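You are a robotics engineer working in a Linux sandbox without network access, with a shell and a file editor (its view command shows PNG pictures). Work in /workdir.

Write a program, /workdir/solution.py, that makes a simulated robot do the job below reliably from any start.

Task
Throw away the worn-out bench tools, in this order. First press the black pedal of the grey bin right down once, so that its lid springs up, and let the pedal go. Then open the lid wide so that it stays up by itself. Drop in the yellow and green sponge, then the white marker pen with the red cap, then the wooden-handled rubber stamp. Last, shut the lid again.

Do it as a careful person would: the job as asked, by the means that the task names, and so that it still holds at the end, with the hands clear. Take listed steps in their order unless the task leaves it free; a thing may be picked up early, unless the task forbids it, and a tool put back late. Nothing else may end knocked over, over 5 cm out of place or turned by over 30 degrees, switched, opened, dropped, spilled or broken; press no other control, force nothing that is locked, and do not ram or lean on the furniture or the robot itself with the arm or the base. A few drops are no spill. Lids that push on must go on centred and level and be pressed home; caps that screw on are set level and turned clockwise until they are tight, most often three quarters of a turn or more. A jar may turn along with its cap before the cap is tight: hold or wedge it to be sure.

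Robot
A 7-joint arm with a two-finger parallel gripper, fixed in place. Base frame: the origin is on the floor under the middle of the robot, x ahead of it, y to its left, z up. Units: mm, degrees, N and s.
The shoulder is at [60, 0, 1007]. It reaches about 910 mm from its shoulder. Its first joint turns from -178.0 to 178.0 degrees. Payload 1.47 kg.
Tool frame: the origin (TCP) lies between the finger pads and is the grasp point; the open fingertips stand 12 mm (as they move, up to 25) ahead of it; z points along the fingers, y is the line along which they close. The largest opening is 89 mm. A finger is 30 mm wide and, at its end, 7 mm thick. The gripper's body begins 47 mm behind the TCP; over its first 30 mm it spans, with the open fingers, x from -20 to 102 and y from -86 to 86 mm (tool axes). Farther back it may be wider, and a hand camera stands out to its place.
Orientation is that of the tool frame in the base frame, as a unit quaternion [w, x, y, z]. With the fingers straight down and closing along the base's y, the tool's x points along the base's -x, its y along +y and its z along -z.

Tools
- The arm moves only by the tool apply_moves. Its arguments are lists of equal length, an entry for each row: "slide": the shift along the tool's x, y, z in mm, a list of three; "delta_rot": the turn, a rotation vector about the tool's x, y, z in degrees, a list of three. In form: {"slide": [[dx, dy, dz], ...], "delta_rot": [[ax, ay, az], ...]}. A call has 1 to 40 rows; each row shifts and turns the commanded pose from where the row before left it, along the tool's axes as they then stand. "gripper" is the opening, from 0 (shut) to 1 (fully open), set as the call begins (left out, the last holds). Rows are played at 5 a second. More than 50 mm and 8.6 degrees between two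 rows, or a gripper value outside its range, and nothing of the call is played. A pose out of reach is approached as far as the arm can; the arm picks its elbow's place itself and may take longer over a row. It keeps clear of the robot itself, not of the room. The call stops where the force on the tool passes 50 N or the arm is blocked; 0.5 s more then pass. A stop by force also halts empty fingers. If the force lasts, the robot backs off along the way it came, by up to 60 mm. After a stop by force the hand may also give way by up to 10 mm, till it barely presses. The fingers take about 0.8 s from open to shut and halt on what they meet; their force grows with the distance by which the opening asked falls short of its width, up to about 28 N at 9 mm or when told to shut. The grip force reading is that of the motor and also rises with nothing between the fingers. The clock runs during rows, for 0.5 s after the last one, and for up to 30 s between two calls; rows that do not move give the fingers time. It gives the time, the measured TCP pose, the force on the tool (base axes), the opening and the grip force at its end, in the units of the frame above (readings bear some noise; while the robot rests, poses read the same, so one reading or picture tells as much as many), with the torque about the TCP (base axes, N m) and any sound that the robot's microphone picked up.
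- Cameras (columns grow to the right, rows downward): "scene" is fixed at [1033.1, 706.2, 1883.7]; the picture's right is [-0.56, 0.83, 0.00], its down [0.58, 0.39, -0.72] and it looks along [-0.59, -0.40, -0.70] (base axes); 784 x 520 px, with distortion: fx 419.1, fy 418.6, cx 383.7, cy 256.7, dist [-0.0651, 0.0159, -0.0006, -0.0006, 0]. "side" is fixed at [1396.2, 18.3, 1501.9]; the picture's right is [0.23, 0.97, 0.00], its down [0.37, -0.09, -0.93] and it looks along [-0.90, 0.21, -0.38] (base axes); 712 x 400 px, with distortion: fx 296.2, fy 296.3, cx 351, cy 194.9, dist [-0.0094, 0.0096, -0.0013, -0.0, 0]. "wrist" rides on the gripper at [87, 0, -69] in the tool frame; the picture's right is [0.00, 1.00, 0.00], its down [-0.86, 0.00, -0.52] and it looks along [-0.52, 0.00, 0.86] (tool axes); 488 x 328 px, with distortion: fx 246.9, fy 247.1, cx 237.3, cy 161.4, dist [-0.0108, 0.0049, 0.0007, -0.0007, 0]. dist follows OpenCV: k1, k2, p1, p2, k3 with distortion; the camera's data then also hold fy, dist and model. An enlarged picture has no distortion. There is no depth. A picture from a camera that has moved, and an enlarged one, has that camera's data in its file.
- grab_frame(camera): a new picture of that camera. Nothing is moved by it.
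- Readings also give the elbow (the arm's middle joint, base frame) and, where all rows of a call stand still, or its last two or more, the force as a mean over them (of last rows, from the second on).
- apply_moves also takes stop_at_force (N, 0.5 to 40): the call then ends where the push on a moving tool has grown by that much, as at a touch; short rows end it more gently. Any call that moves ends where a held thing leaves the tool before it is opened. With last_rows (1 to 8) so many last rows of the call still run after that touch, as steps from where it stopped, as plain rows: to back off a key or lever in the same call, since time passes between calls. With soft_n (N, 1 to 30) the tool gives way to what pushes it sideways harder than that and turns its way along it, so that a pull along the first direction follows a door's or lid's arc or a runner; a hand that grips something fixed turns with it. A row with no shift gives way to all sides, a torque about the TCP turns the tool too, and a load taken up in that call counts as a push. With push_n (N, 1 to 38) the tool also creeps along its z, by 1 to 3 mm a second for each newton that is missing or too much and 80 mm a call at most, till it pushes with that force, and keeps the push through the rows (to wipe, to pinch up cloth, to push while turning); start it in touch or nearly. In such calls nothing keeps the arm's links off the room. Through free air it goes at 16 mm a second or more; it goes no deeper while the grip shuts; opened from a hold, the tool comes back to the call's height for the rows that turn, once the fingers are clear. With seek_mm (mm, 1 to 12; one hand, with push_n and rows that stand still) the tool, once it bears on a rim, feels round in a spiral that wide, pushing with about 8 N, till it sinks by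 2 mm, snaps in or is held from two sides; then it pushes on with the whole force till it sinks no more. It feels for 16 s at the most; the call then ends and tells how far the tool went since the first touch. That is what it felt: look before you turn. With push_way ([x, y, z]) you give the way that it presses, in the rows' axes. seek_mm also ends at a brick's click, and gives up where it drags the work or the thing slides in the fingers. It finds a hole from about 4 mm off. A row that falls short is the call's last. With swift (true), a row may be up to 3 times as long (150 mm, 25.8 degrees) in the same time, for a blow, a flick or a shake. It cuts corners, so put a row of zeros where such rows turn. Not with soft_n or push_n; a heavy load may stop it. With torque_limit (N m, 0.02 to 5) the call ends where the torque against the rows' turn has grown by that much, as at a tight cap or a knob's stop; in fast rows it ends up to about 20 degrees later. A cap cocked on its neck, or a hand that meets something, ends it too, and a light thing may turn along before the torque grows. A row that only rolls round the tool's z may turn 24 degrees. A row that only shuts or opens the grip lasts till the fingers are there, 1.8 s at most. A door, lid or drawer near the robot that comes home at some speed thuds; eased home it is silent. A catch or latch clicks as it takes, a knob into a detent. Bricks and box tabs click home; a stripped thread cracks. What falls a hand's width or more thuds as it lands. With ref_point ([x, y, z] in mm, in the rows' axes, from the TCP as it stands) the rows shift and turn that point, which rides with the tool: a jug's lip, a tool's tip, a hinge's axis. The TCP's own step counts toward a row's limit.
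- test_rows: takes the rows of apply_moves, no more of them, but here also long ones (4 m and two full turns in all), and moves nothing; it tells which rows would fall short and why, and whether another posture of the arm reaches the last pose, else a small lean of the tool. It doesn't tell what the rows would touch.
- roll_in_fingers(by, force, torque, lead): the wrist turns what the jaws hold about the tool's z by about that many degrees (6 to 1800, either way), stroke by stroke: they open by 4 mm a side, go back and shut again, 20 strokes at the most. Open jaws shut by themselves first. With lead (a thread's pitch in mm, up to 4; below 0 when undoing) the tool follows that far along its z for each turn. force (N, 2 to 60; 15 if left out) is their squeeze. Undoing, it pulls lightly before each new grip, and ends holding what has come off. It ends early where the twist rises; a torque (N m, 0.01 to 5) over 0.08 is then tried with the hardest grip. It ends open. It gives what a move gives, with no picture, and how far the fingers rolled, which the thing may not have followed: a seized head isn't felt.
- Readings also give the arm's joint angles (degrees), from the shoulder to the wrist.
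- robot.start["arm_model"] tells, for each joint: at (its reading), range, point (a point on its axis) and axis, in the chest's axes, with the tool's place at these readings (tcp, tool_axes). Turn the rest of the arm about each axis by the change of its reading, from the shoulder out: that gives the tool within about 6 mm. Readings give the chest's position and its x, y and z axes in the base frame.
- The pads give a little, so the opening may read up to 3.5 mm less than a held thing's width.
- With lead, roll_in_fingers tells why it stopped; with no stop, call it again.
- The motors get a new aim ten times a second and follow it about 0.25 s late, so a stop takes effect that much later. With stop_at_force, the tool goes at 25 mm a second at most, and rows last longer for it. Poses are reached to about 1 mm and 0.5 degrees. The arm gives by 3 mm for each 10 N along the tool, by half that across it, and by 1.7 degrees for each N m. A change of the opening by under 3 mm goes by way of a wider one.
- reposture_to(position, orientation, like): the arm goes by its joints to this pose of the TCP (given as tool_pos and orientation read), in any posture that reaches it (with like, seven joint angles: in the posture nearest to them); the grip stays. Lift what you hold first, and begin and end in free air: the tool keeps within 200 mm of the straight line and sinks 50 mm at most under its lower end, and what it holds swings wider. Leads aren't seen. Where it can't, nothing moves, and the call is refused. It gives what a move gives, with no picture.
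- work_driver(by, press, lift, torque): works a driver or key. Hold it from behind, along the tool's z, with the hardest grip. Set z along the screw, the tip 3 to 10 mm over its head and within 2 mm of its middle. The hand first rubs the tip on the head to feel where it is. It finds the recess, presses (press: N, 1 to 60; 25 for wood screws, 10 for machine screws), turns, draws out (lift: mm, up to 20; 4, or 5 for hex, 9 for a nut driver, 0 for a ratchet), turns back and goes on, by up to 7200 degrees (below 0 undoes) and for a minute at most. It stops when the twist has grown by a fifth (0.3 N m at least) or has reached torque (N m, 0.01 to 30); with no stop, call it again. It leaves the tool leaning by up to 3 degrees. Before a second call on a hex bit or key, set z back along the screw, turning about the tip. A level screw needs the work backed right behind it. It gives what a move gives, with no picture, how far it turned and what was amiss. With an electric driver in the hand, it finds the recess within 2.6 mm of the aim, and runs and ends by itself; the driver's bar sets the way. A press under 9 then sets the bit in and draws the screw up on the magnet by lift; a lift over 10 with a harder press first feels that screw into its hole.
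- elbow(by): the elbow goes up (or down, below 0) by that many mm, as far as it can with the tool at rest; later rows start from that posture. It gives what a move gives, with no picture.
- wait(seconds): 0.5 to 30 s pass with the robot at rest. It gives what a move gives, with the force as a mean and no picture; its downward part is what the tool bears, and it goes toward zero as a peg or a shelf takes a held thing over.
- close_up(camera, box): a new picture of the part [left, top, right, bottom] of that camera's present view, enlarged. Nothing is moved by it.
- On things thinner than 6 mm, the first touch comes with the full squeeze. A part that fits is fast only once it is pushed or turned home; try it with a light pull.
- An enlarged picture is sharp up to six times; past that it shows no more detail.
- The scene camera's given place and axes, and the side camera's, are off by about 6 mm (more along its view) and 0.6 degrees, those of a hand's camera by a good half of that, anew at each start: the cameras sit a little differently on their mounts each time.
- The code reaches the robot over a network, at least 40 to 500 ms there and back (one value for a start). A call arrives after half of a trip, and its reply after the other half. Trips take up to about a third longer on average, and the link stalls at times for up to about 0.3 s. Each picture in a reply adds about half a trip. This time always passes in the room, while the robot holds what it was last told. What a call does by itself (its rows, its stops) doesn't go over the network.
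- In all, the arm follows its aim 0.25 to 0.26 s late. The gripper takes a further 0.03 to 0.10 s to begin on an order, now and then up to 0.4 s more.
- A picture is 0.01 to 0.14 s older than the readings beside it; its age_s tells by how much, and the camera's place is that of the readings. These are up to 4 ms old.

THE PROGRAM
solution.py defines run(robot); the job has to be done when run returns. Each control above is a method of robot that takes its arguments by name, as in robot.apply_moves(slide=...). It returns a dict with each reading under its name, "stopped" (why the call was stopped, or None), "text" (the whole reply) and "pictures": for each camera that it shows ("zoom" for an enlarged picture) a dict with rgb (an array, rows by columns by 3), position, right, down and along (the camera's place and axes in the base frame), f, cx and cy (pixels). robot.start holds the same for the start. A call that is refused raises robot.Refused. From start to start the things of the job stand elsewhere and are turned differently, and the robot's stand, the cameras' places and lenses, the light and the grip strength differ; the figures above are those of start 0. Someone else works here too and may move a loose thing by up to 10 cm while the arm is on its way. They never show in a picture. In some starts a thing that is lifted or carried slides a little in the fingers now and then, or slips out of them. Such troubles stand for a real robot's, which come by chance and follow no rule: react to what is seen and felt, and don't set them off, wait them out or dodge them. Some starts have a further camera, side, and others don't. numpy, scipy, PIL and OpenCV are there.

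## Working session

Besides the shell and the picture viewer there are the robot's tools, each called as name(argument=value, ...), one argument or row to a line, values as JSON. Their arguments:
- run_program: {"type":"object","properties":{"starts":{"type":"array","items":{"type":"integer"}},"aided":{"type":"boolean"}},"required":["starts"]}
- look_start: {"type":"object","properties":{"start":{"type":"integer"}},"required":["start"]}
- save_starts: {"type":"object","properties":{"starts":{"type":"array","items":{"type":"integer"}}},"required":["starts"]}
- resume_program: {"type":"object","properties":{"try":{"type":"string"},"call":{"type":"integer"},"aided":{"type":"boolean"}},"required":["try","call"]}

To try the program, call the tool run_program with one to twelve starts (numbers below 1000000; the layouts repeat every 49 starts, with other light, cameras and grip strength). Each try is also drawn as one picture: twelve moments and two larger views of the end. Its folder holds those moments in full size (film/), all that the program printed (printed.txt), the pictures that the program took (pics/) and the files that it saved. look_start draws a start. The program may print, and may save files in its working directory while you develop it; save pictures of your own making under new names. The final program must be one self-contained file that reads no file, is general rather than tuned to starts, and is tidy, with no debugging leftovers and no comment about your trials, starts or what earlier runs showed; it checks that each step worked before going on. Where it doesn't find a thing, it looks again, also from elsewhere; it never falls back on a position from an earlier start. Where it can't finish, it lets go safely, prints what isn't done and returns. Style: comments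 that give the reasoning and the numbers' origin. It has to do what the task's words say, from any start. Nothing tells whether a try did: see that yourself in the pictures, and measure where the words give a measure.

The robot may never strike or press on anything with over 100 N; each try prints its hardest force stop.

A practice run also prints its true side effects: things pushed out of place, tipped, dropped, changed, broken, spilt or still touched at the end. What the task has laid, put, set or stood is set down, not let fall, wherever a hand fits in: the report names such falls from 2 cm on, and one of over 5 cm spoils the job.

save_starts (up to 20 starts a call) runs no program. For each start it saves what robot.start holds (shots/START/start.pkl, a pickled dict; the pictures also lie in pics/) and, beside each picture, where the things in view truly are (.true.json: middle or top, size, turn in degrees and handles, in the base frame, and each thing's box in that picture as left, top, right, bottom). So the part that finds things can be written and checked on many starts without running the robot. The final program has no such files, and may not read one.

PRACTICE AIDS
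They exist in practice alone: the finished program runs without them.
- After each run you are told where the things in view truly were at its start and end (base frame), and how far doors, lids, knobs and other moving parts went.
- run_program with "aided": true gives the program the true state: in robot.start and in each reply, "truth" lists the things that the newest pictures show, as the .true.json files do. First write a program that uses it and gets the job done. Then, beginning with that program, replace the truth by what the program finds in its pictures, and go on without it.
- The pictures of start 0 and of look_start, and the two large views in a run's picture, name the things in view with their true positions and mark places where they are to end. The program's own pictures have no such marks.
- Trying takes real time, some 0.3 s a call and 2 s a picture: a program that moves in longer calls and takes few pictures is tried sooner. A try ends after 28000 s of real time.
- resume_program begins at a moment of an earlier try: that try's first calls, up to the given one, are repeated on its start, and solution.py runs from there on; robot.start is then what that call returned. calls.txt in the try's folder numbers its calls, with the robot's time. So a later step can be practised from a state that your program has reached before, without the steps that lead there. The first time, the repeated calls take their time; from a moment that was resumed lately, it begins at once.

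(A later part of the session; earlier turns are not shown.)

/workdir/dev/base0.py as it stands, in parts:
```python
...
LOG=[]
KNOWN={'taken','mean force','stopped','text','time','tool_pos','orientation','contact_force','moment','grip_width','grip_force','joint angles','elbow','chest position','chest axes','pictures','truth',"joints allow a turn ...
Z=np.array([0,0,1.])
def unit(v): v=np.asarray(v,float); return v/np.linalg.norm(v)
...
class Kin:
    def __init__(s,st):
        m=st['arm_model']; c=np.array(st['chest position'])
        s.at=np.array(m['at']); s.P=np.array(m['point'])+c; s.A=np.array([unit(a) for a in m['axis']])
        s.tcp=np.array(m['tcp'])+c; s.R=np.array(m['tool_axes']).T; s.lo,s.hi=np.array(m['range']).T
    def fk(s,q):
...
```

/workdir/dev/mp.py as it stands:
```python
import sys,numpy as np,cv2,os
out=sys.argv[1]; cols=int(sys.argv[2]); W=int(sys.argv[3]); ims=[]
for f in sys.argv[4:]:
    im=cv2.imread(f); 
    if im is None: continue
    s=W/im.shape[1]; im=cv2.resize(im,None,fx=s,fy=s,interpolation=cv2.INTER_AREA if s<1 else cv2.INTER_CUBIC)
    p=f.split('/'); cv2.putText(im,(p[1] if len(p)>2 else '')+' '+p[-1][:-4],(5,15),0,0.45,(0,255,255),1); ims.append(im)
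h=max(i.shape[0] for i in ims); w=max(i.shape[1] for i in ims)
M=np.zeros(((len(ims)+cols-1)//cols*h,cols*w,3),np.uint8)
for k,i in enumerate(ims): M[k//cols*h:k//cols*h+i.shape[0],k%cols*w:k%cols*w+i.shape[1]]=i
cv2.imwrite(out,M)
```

View /workdir/dev/m.png

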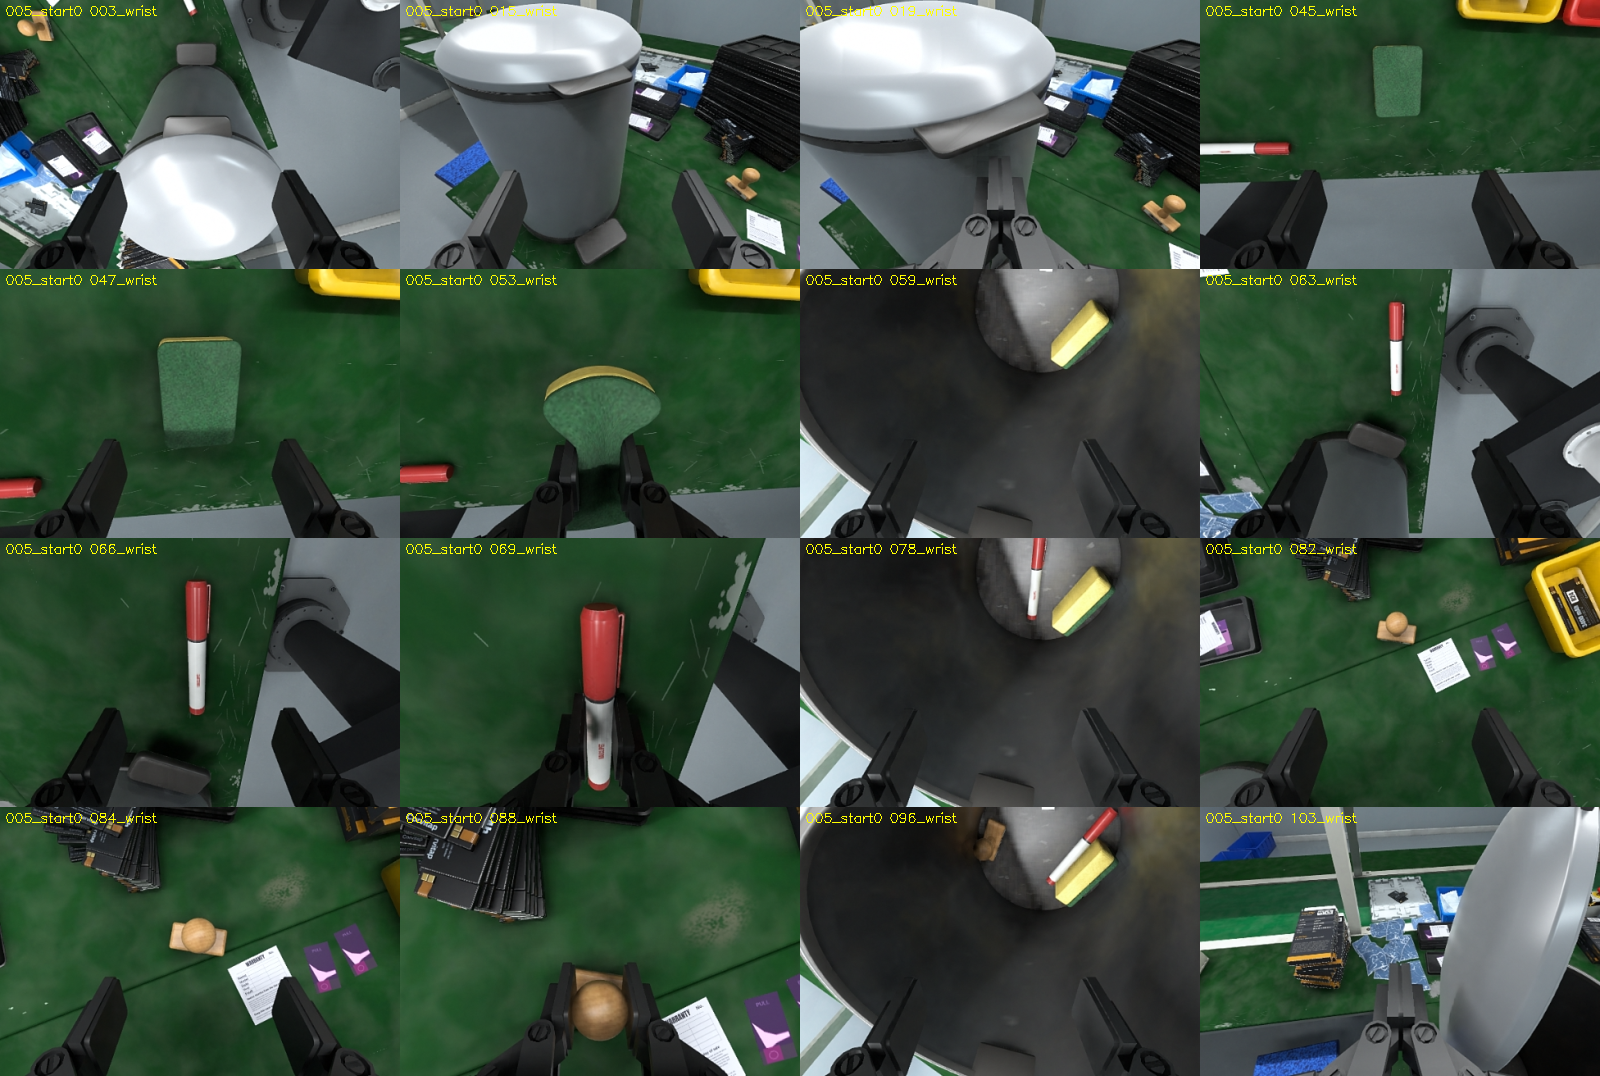

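View /workdir/dev/m2.png

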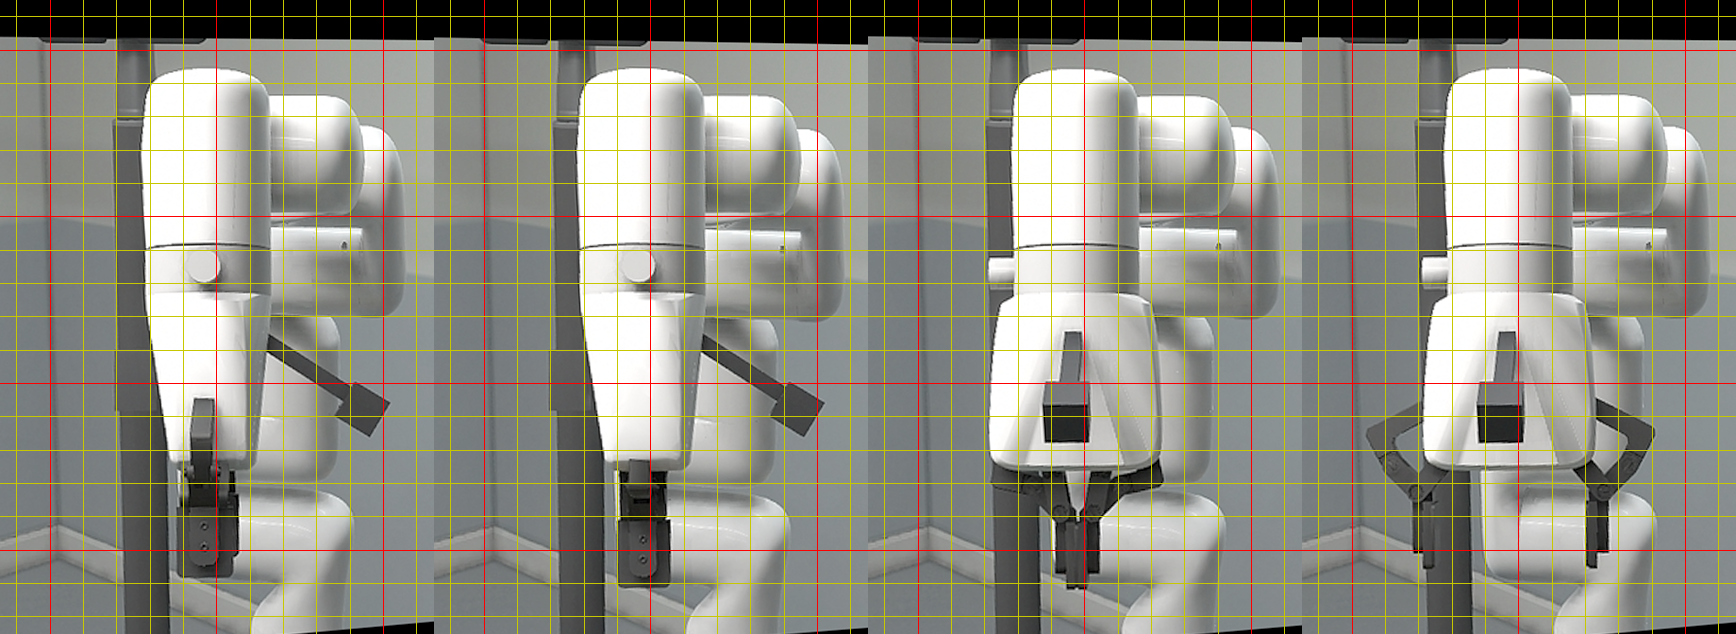

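```bash
cd /workdir && R=runs/005_start0/pics; python3 - <<'E'
import cv2
for n,(f,b) in enumerate([('shots/0/pics/000_scene.png',(260,100,400,200)),('shots/0/pics/000_side.png',(225,90,337,170)),('shots/2/pics/000_scene.png',(240,150,380,250)),('runs/003_start0/pics/013_zoom.png',(150,190,430,390))]):
    cv2.imwrite(f'dev/c{n}.png',cv2.imread(f)[b[1]:b[3],b[0]:b[2]])
E
python3 dev/mp.py dev/m.png 4 400 dev/c?.png $R/{005,013,020,023,030,039,041,104}_zoom.png
```

```text
(no output)
```

View /workdir/dev/m.png

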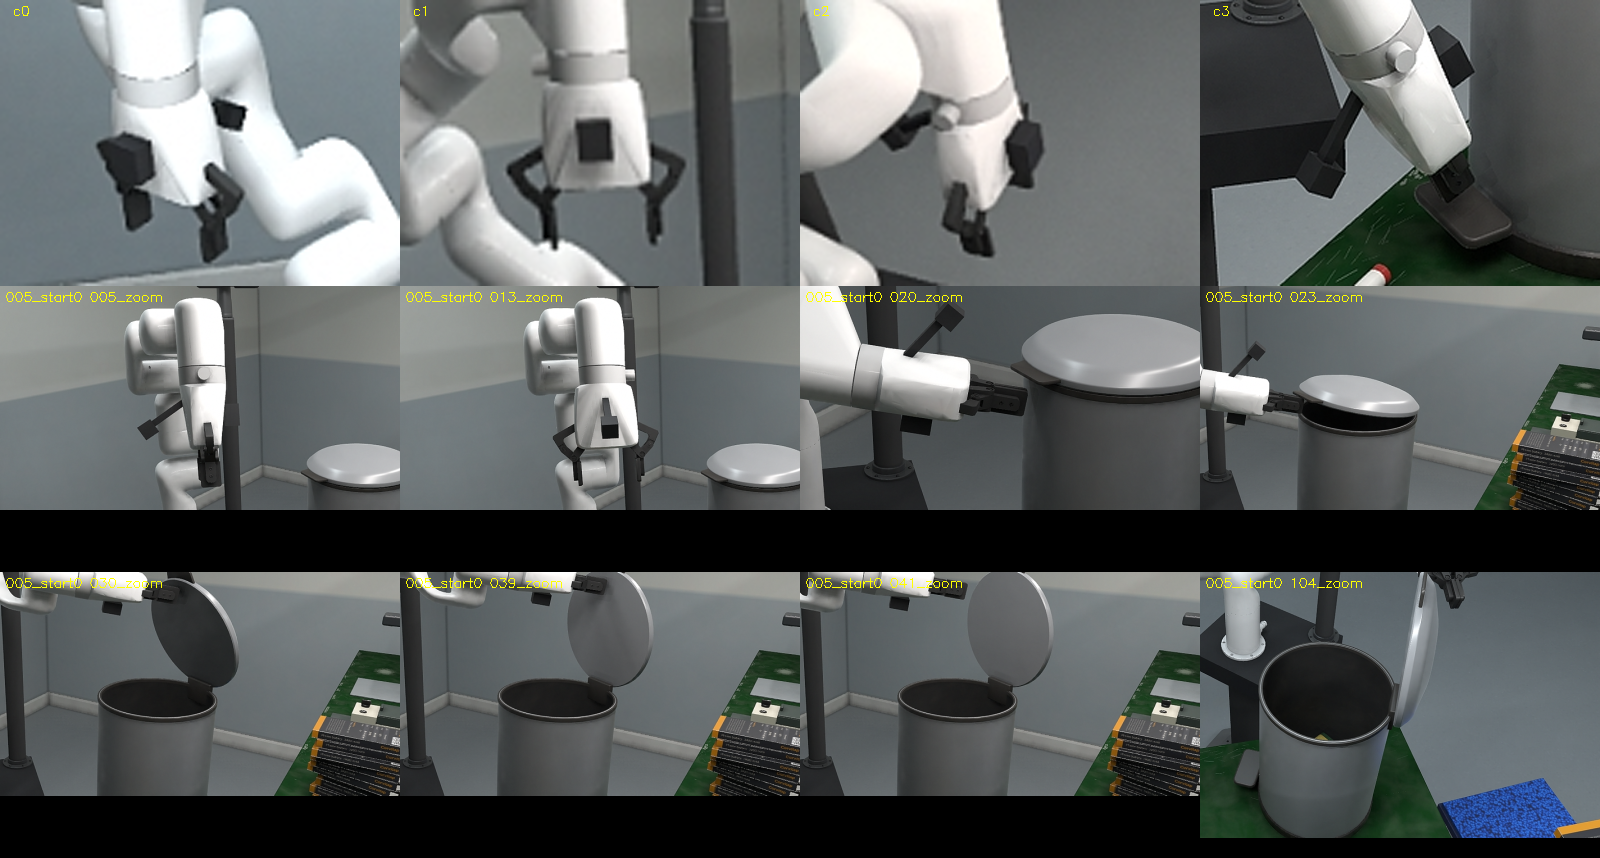

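```bash
cd /workdir && cat > dev/rect.py <<'E'
import sys,re; sys.path.insert(0,'dev')
from base0 import *
import cv2
def load(f):
    c=json.load(open(f+'.json')); c['im']=cv2.imread(f+'.png'); return c
def rect(f,O,A,B,ra,rb,s,grid=10):
    c=load(f)
    a,b=np.meshgrid(np.arange(*ra,s),np.arange(*rb,s))
    P=O+a[...,None]*A+b[...,None]*B-c['position']
    x=(P@c['right'])/(P@c['along']); y=(P@c['down'])/(P@c['along']); r=x*x+y*y; d=c.get('dist',[0,0]); k=1+d[0]*r+d[1]*r*r
    w=cv2.remap(c['im'],(c['cx']+c['f']*x*k).astype('f4'),(c['cy']+c['f']*y*k).astype('f4'),cv2.INTER_CUBIC)
    w=(255*(w/255)**.7).astype('u1'); o=w.copy()
    for g in range(-400,400,grid):
        col=(0,0,255) if g%50==0 else (0,200,200)
        cv2.line(w,(int((g-ra[0])/s),0),(int((g-ra[0])/s),1999),col,1); cv2.line(w,(0,int((g-rb[0])/s)),(1999,int((g-rb[0])/s)),col,1)
    return cv2.addWeighted(w,.45,o,.55,0)
if __name__=='__main__':
    c=np.array([380.2,416.5,760]); f=unit([.309,-.951,0]); l=np.cross(Z,f)
    A=[rect('runs/005_start0/pics/003_wrist',c+Z*354,l,f,(-70,70),(90,190),.27),rect('runs/003_start0/pics/009_wrist',c+Z*44,l,f,(-70,70),(90,190),.27),rect('runs/003_start0/pics/001_zoom',c+Z*44,l,f,(-70,70),(90,190),.27)]
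    cam=load('runs/005_start0/pics/104_zoom'); th=np.radians(88); u=f*np.cos(th)+Z*np.sin(th); n=-f*np.sin(th)+Z*np.cos(th); O=c-127*f+349*Z+127*u
    v=unit(O-cam['position']); print(v@n); w=unit(np.cross(v,n))
    B=[rect('runs/005_start0/pics/104_zoom',O,w,n,(-140,140),(-30,70),.27),rect('runs/005_start0/pics/066_wrist',np.array([502,148,769]),unit([1,-1,0]),unit([1,1,0]),(-70,70),(-50,50),.27)]
    cam=load('runs/005_start0/pics/019_wrist'); O=np.array([787,327,760]); v=unit((O-cam['position'])*[1,1,0])
    cam=load('runs/003_start0/pics/002_zoom'); v2=unit((c-cam['position'])*[1,1,0])
    C=[rect('runs/005_start0/pics/019_wrist',O,np.cross(v,Z),-Z,(-70,70),(-90,10),.27),rect('runs/003_start0/pics/002_zoom',c+Z*350,np.cross(v2,Z),-Z,(-140,140),(-50,50),.27)]
    M=[np.hstack(x) for x in (A,B,C)]; W=min(m.shape[1] for m in M)
    cv2.imwrite('dev/m.png',np.vstack([m[:,:W] for m in M]))
E
python3 dev/rect.py
```

```text
0.027182305506473294
```

View /workdir/dev/m.png

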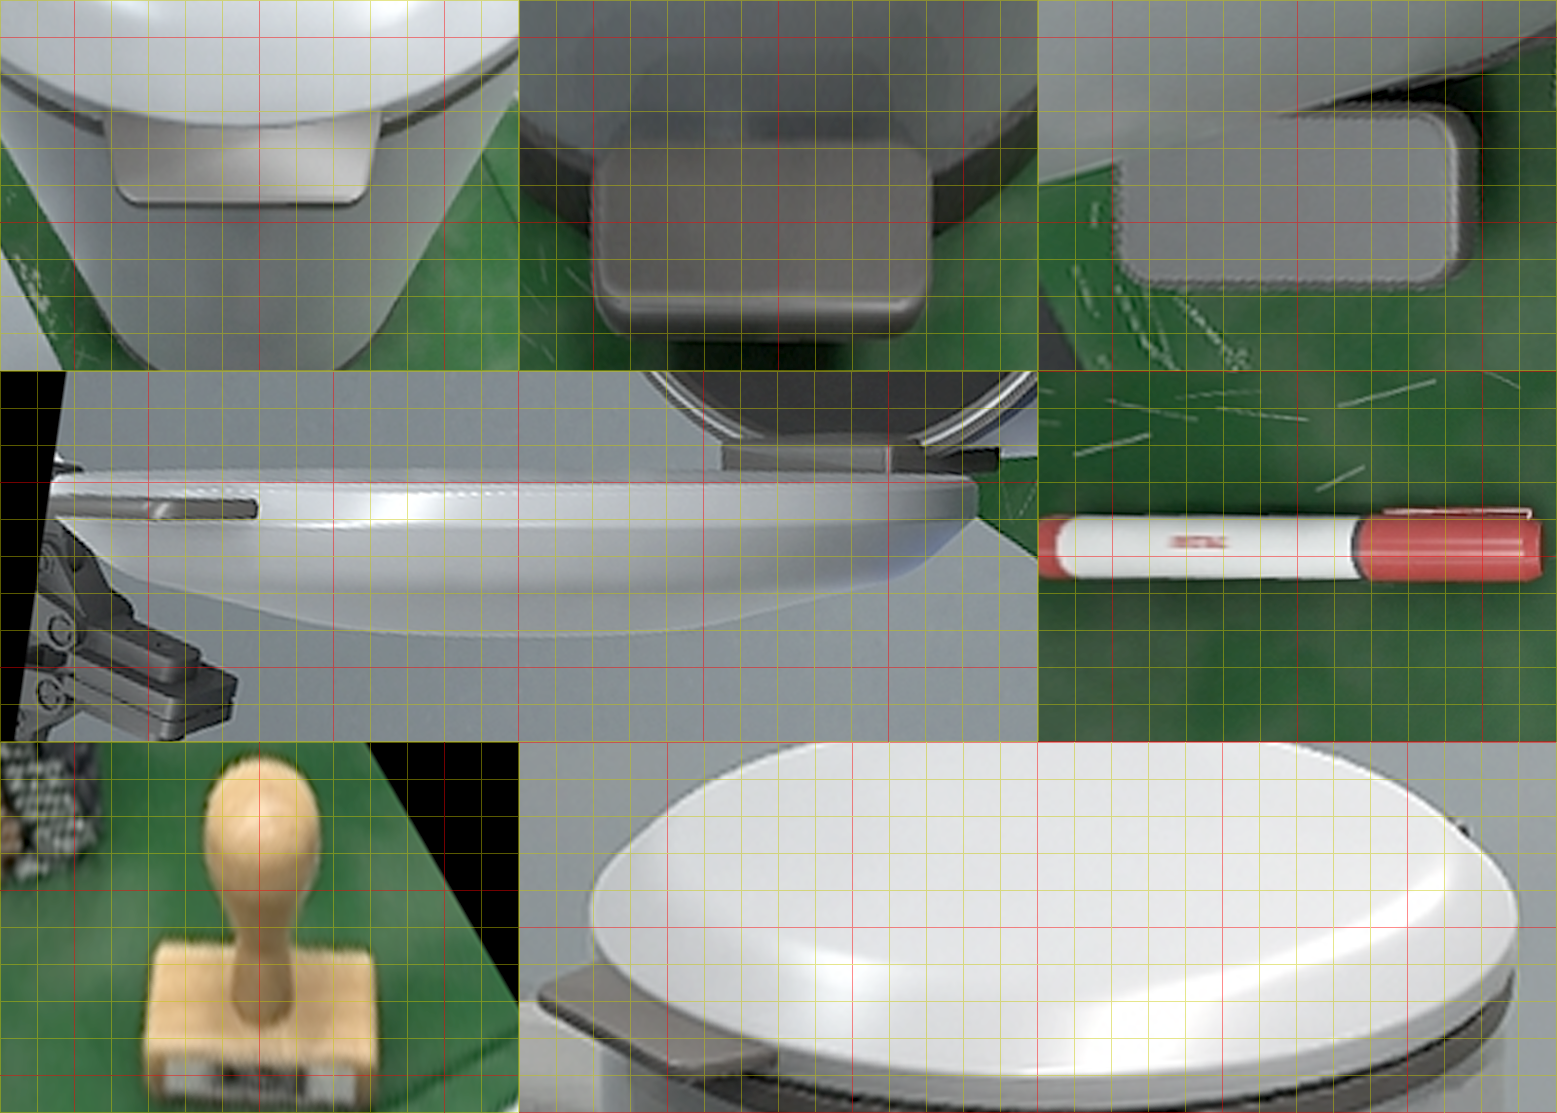

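```bash
cd /workdir && mkdir -p parts && cat > parts/10_head.py <<'E'
"""Throws a sponge, a marker pen and a rubber stamp into a pedal bin.

Steps: press the pedal once and let it go (the lid sinks again), lift the lid by
its tab till it stands, drop the three things in, and ease the lid shut.

All places come from the pictures: shapes of known size are fitted to them. Each
movement is picked from many ways of holding the hand, by following each way with
a model of the arm and weighing its reach and its room. Units: mm, degrees, N.
"""
import itertools

import cv2
import numpy as np
from scipy import ndimage
from scipy.spatial.transform import Rotation

X, Y, UP = np.eye(3)

# Sizes of the bench and the bin, measured in rectified pictures. Heights are over
# the bench; "out" is the distance from the bin's axis toward the pedal.
BENCH = 760.0
BIN_RADIUS, BIN_HEIGHT = 125.0, 345.0
HINGE_BACK, HINGE_HEIGHT = 127.0, 349.0
TAB_OUT, TAB_HALF_WIDTH = 146.0, 35.0
TAB_UNDER, TAB_TOP = 3.5, 8.5           # over the lid's flat underside
PEDAL_OUT, PEDAL_HALF_WIDTH, PEDAL_TOP = 172.0, 45.0, 44.0
PEDAL_TRAVEL = 29.0                     # 6.5 degrees on a lever of 250 mm
LID_BY_PEDAL, LID_STOP = 68.0, 94.0

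OPEN = 89.0                             # the largest opening of the fingers
FORK = 62.0                             # an opening in which the lid lies loosely


class Trouble(Exception):
    """A step can't be done as things stand."""


# ---------------------------------------------------------------- geometry

def unit(v):
    return v / np.linalg.norm(v, axis=-1, keepdims=True)


def level(v):
    """The direction of v on the bench."""
    return unit(v * [1.0, 1.0, 0.0])


def sin(degrees):
    return np.sin(np.radians(degrees))


def cos(degrees):
    return np.cos(np.radians(degrees))


def bearing(v):
    return np.degrees(np.arctan2(v[..., 1], v[..., 0]))


def turn(axis, degrees):
    """Rotation matrices about one unit axis, for one angle or an array of them."""
    k = np.cross(np.eye(3), axis)
    a = np.asarray(degrees, float)[..., None, None]
    return np.eye(3) + sin(a) * k + (1 - cos(a)) * (k @ k)


def tool_axes(z, y):
    """The tool's axes, as columns: fingers along z, closing as nearly along y as they can."""
    x = unit(np.cross(y, z))
    return np.column_stack([x, np.cross(z, x), z])


def leaning(toward, tilt):
    """Straight down, tilted by that many degrees toward a level direction."""
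    return toward * sin(tilt) - UP * cos(tilt)


def solid_distance(*beyond):
    """Signed distance to a solid, from the distances beyond its mutually square faces."""
    beyond = np.broadcast_arrays(*beyond)
    outside = np.sqrt(sum(np.maximum(d, 0) ** 2 for d in beyond))
    return outside + np.minimum(np.maximum.reduce(beyond), 0)


def climb(score, start, steps, rounds):
    """Pattern search for the highest score; the steps are halved in each round."""
    best = np.array(start, float)
    top = score(best)
    for halved in range(rounds):
        moves = [sign * step / 2 ** halved for step in np.diag(steps) if step.any() for sign in (1, -1)]
        for _ in range(8):
            before = top
            for move in moves:
                value = score(best + move)
                if value > top:
                    best, top = best + move, value
            if top == before:
                break
    return best, top


class Bin:
    """Where the bin stands. Its own axes point to the pedal, along the hinge, and up."""

    def __init__(self, x, y, yaw):
        self.place = np.array([x, y, yaw])
        self.foot = np.array([x, y, BENCH])
        self.mouth = self.foot + BIN_HEIGHT * UP
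        self.axes = turn(UP, yaw)
        self.front = self.axes[:, 0]

    def lid_frame(self, angle):
        """The middle of the lid's underside and the lid's axes, at one angle or many."""
        axes = self.axes @ turn(-Y, angle)
        hinge = self.foot - HINGE_BACK * self.front + HINGE_HEIGHT * UP
        return hinge + axes @ [HINGE_BACK, 0, BIN_HEIGHT - HINGE_HEIGHT], axes

    def distance(self, points, angle):
        """Distance of points [..., n, 3] from the bin, with its lid at angle [...]."""
        x, y, z = np.moveaxis((points - self.foot) @ self.axes, -1, 0)
        wall = solid_distance(abs(np.hypot(x, y) - BIN_RADIUS + 4) - 4, z - BIN_HEIGHT)
        pedal = solid_distance(abs(x - BIN_RADIUS) - (PEDAL_OUT - BIN_RADIUS),
                               abs(y) - PEDAL_HALF_WIDTH, z - PEDAL_TOP)
        middle, axes = self.lid_frame(angle)
        x, y, z = np.moveaxis((points - middle[..., None, :]) @ axes, -1, 0)
        inward = BIN_RADIUS - np.hypot(x, y)
        # The dome is 10 mm high at the rim, 25 mm high 20 mm farther in, and 41 mm at the top.
        dome = np.maximum.reduce([-inward, 0.8 * (z - 10) - 0.6 * inward, z - 20 - 0.24 * inward, z - 41])
        tab = solid_distance(abs(x - BIN_RADIUS) - (TAB_OUT - BIN_RADIUS), abs(y) - TAB_HALF_WIDTH,
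                             np.maximum(z - TAB_TOP, TAB_UNDER - z))
        return np.minimum.reduce([wall, pedal, solid_distance(dome, -z), tab])


E
cat > parts/20_arm.py <<'E'
# ---------------------------------------------------------------- the arm's model

def tip_ahead(opening):
    """How far the fingertips stand ahead of the TCP. They ride on links of 55 mm, which
    gives the stated 12 mm when open and 25 mm at the most."""
    return np.sqrt(55.0 ** 2 - (opening / 2 - 9) ** 2) - 30


def hand_balls(opening):
    """Balls (x, y, z, radius, in tool axes) that fill the hand's outline in side views."""
    half, tip, spread = opening / 2, tip_ahead(opening), opening / OPEN
    balls = [(0, 0, -68, 22), (95, 0, -84, 21), (60, 0, -108, 15),          # palm, camera, its stalk
             (-38, 0, -93, 20), (-38, 0, -112, 20), (0, -45, -170, 13),     # box, plug
             (0, 0, -175, 40), (0, 0, -215, 40), (0, 0, -255, 40)]          # last link
    for s in (1, -1):
        balls += [(0, 30 * s, -68, 22), (0, 23 * s, -100, 30), (0, 15 * s, -135, 37),
                  (14, 43 * s, -55, 8), (-14, 43 * s, -55, 8),              # body and its corners
                  (0, (half + 27) * s, tip - 60, 13),                       # finger links
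                  (0, (43 + 34 * spread) * s, -45 - 25 * spread, 12)]
    return np.array(balls, float)


def finger_balls(opening):
    half, tip = opening / 2, tip_ahead(opening)
    return np.array([(x, (half + radius) * s, tip - back, radius) for s in (1, -1) for x in (-9, 9)
                     for back, radius in ((5, 5), (22, 7), (42, 10))], float)


class ArmModel:
    """Kinematics for many postures at once, from the model that the robot gives."""

    # Balls round the upper arm, the elbow, the forearm and the wrist: the joint that each
    # follows, its place from the shoulder with all joints at zero, and its radius.
    BALLS = np.array([(3, 0, 0, 200, 55), (3, 52, 5, 293, 60), (4, 52, -65, 293, 58), (4, 0, -45, 345, 58),
                      (4, -25, 0, 400, 50), (4, -25, 0, 455, 47), (5, -25, 0, 510, 47), (5, -25, -45, 570, 45),
                      (5, -25, -62, 635, 44), (6, -25, 0, 635, 46), (6, -65, 0, 650, 48)], float)

    def __init__(self, start):
        model, chest = start["arm_model"], np.array(start["chest position"])
        self.low, self.high = np.array(model["range"]).T
        self.points, self.axes = model["point"] + chest, unit(np.array(model["axis"]))
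        self.tcp, self.tool = model["tcp"] + chest, np.array(model["tool_axes"]).T
        # Restate the model for all joints at zero, so that readings can be used as they are.
        self.tcp, self.tool, self.points, self.axes, _ = self.forward(-np.array(model["at"]))
        self.shoulder = self.points[0]

    def forward(self, q):
        """TCP, tool axes, joint points, joint axes and link transforms for postures [..., 7]."""
        rot, shift = np.eye(3), np.zeros(q.shape[:-1] + (3,))
        points, axes, links = [], [], []
        for i, (point, axis) in enumerate(zip(self.points, self.axes)):
            points.append(rot @ point + shift)
            rot = rot @ turn(axis, q[..., i])
            shift = points[-1] - rot @ point
            axes.append(rot @ axis)
            links.append((rot, shift))
        return rot @ self.tcp + shift, rot @ self.tool, np.stack(points, -2), np.stack(axes, -2), links

    def solve(self, q, tcp, tool, rounds):
        """Moves postures [n, 7] to poses by the least joint motion, as the robot's own control
        does, and tells which of them got there."""
        for _ in range(rounds):
            at, held, points, axes, _ = self.forward(q)
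            twist = Rotation.from_matrix(tool @ held.transpose(0, 2, 1)).as_rotvec()
            error = np.hstack([(tcp - at) / 300, twist])        # 300 mm weigh as much as a radian
            moves = np.concatenate([np.cross(axes, at[:, None] - points) / 300, axes], -1)
            gram = moves.transpose(0, 2, 1) @ moves + 1e-3 * np.eye(6)
            step = np.degrees(moves @ np.linalg.solve(gram, error[..., None]))[..., 0]
            q = q + step / np.maximum(1, abs(step).max(-1, keepdims=True) / 25)
        return q, np.linalg.norm(error, axis=-1) < 0.004

    def posture(self, tcp, tool, swing):
        """Elbow-up postures for poses [n], the upper arm turned aside by about swing [n]."""
        q = np.zeros((len(tcp), 7))
        q[:, 0] = bearing(tcp - 250 * tool[:, :, 2] - self.shoulder) - swing
        q[:, 1], q[:, 2], q[:, 3] = 5, swing, 95
        # The last three joints turn about z, y and z of the forearm.
        wrist = self.forward(q)[4][3][0].transpose(0, 2, 1) @ tool @ self.tool.T
        q[:, 4] = bearing(wrist[:, :, 2])
        q[:, 5] = np.degrees(np.arccos(np.clip(wrist[:, 2, 2], -1, 1)))
        q[:, 6] = bearing(wrist[:, 2] * [-1, 1, 1])
        q, reached = self.solve(q, tcp, tool, 16)
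        return (q + 180) % 360 - 180, reached

    def balls(self, q, on_tool):
        """The TCP, and the middles and radii of the arm's balls and then of those on the tool."""
        tcp, tool, _, _, links = self.forward(q)
        arm = [links[int(b[0]) - 1][0] @ (self.shoulder + b[1:4]) + links[int(b[0]) - 1][1] for b in self.BALLS]
        hand = tcp[..., None, :] + on_tool[:, :3] @ np.swapaxes(tool, -1, -2)
        return tcp, np.concatenate([np.stack(arm, -2), hand], -2), np.r_[self.BALLS[:, 4], on_tool[:, 3]]


E
cat parts/10_head.py parts/20_arm.py > dev/tmp.py; cat >> dev/tmp.py <<'E'
import pickle
ims=[]
for s,cam in [(1,'scene'),(3,'scene'),(13,'scene'),(25,'scene'),(0,'side'),(9,'side'),(33,'scene'),(27,'side')]:
    st=pickle.load(open(f'shots/{s}/start.pkl','rb')); m=ArmModel(st); c=st['pictures'][cam]
    im=cv2.resize(c['rgb'][:,:,::-1],None,fx=2,fy=2)
    _,P,r=m.balls(np.array(st['joint angles']),np.vstack([hand_balls(89),finger_balls(89)]))
    E=np.array([(60,0,z,65) for z in (800,900,1007)]+[(-130,160,z,25) for z in range(760,1600,100)])
    P=np.vstack([P,E[:,:3]]); r=np.r_[r,E[:,3]]
    d=P-c['position']; z=d@c['along']; x=d@c['right']/z; y=d@c['down']/z; k=1+c['dist'][0]*(x*x+y*y)
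    u=(c['cx']+c['f']*x*k)*2; v=(c['cy']+c['f']*y*k)*2
    for a,b,rr in zip(u,v,r*c['f']*2/z): cv2.circle(im,(int(a),int(b)),int(rr),(0,0,255),1)
    w=int(c['f']*2*420/z[:14].mean()); cu,cv=int(u[:14].mean()),int(v[:14].mean())
    ims.append(cv2.resize(cv2.getRectSubPix(im,(2*w,2*w),(cu,cv+w//4)),(400,400)))
cv2.imwrite('dev/m.png',np.vstack([np.hstack(ims[:4]),np.hstack(ims[4:])]))
# mast foot and head by triangulation
def ray(s,u,v):
    c=pickle.load(open(f'shots/{s}/start.pkl','rb'))['pictures']['scene']
    x,y=cv2.undistortPoints(np.array([[[u,v]]],float),np.array([[c['f'],0,c['cx']],[0,c['fy'],c['cy']],[0,0,1]]),c['dist']).ravel()
    return c['position'],unit(c['along']+x*c['right']+y*c['down'])
def tri(L):
    A=sum(np.eye(3)-np.outer(d,d) for p,d in L); return np.linalg.solve(A,sum((np.eye(3)-np.outer(d,d))@p for p,d in L))
print(tri([ray(1,328,260),ray(3,302,305),ray(25,567,394)]),tri([ray(1,309,52),ray(3,272,67),ray(25,680,115),ray(2,187,72)]))
E
python3 dev/tmp.py
```

```text
[-109.58463583  171.93052883  713.00130033] [ -77.50616734  187.61834245 1532.22751773]
```

View /workdir/dev/m.png

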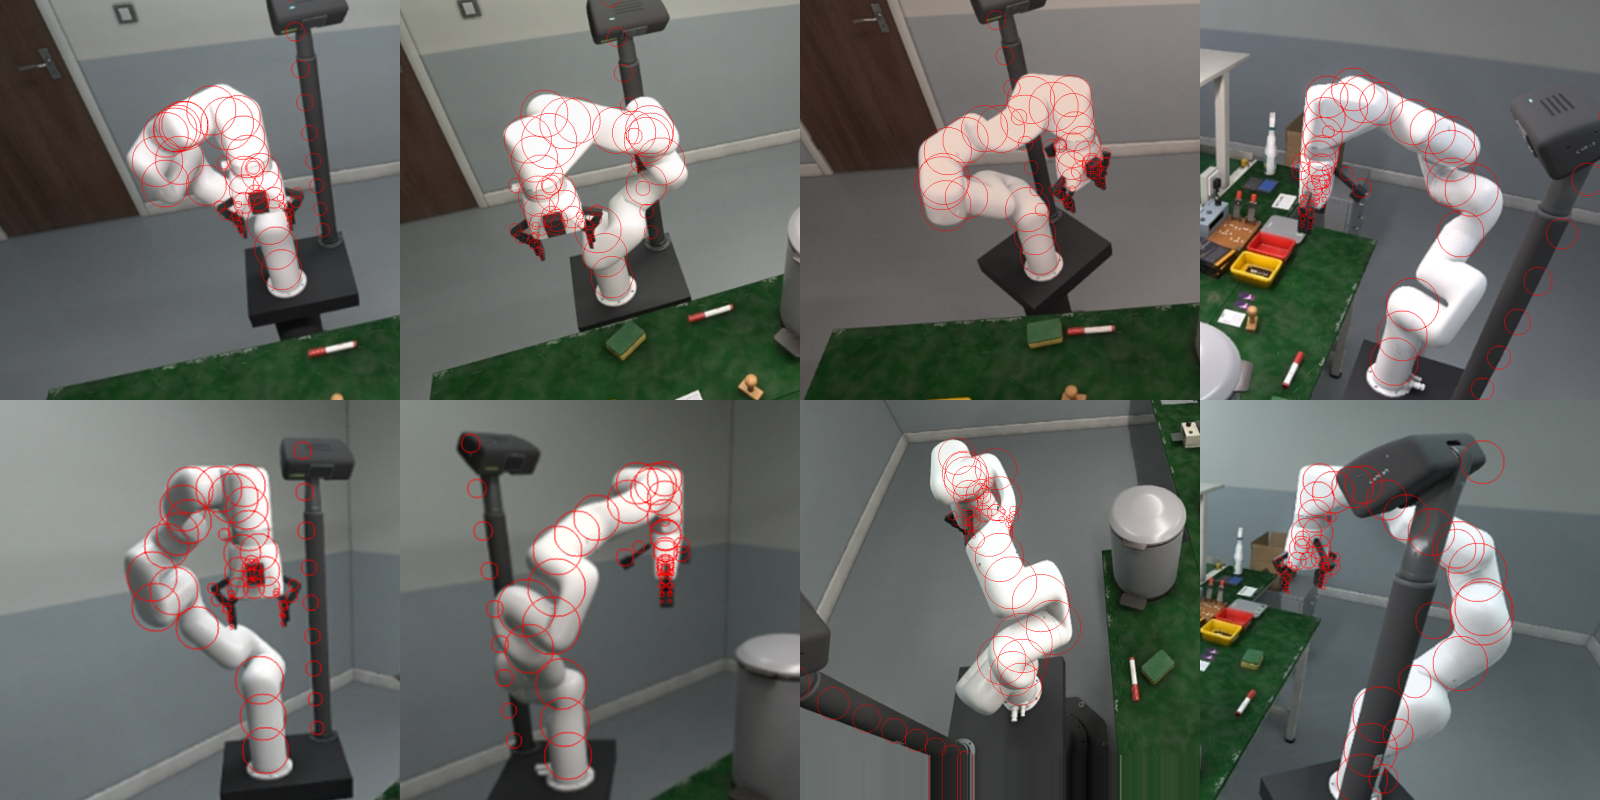

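```bash
cd /workdir && cat parts/10_head.py parts/20_arm.py > dev/tmp.py; cat >> dev/tmp.py <<'E'
import pickle
# visual hull of the elbow region in link 3 / link 4 axes from all start pictures (white pixels)
out=[]
for link in (2,3,4):
    g=np.stack(np.meshgrid(np.arange(-150,150,5),np.arange(-150,150,5),np.arange(0,720,5),indexing='ij'),-1).astype(float)
    acc=np.zeros(g.shape[:3]); n=0
    for s in range(36):
        st=pickle.load(open(f'shots/{s}/start.pkl','rb')); m=ArmModel(st)
        R,t=m.forward(np.array(st['joint angles']))[4][link]
        P=(g+m.shoulder)@R.T+t
        for cam in ('scene','side'):
            c=st['pictures'][cam]; d=P-c['position']; z=d@c['along']; x=d@c['right']/z; y=d@c['down']/z; r=x*x+y*y; k=1+c['dist'][0]*r+c['dist'][1]*r*r
            u=(c['cx']+c['f']*x*k).round().astype(int); v=(c['cy']+c['f']*y*k).round().astype(int)
            im=c['rgb'].mean(2); acc+=im[v.clip(0,im.shape[0]-1),u.clip(0,im.shape[1]-1)]>145; n+=1
    V=acc/n
    for ax in (0,1):
        im=cv2.resize((V.max(ax).T[::-1]**3*255).astype('u1'),None,fx=4,fy=4); im=cv2.cvtColor(im,cv2.COLOR_GRAY2BGR)
        for b in m.BALLS:
            if b[0]==link+1: cv2.circle(im,(int((b[2-ax]+152)*.8),int((718-b[3])*.8)),int(b[4]*.8),(0,0,255),1)
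        out.append(im)
cv2.imwrite('dev/m.png',np.hstack(out))
E
python3 dev/tmp.py
```

```text
(no output)
```

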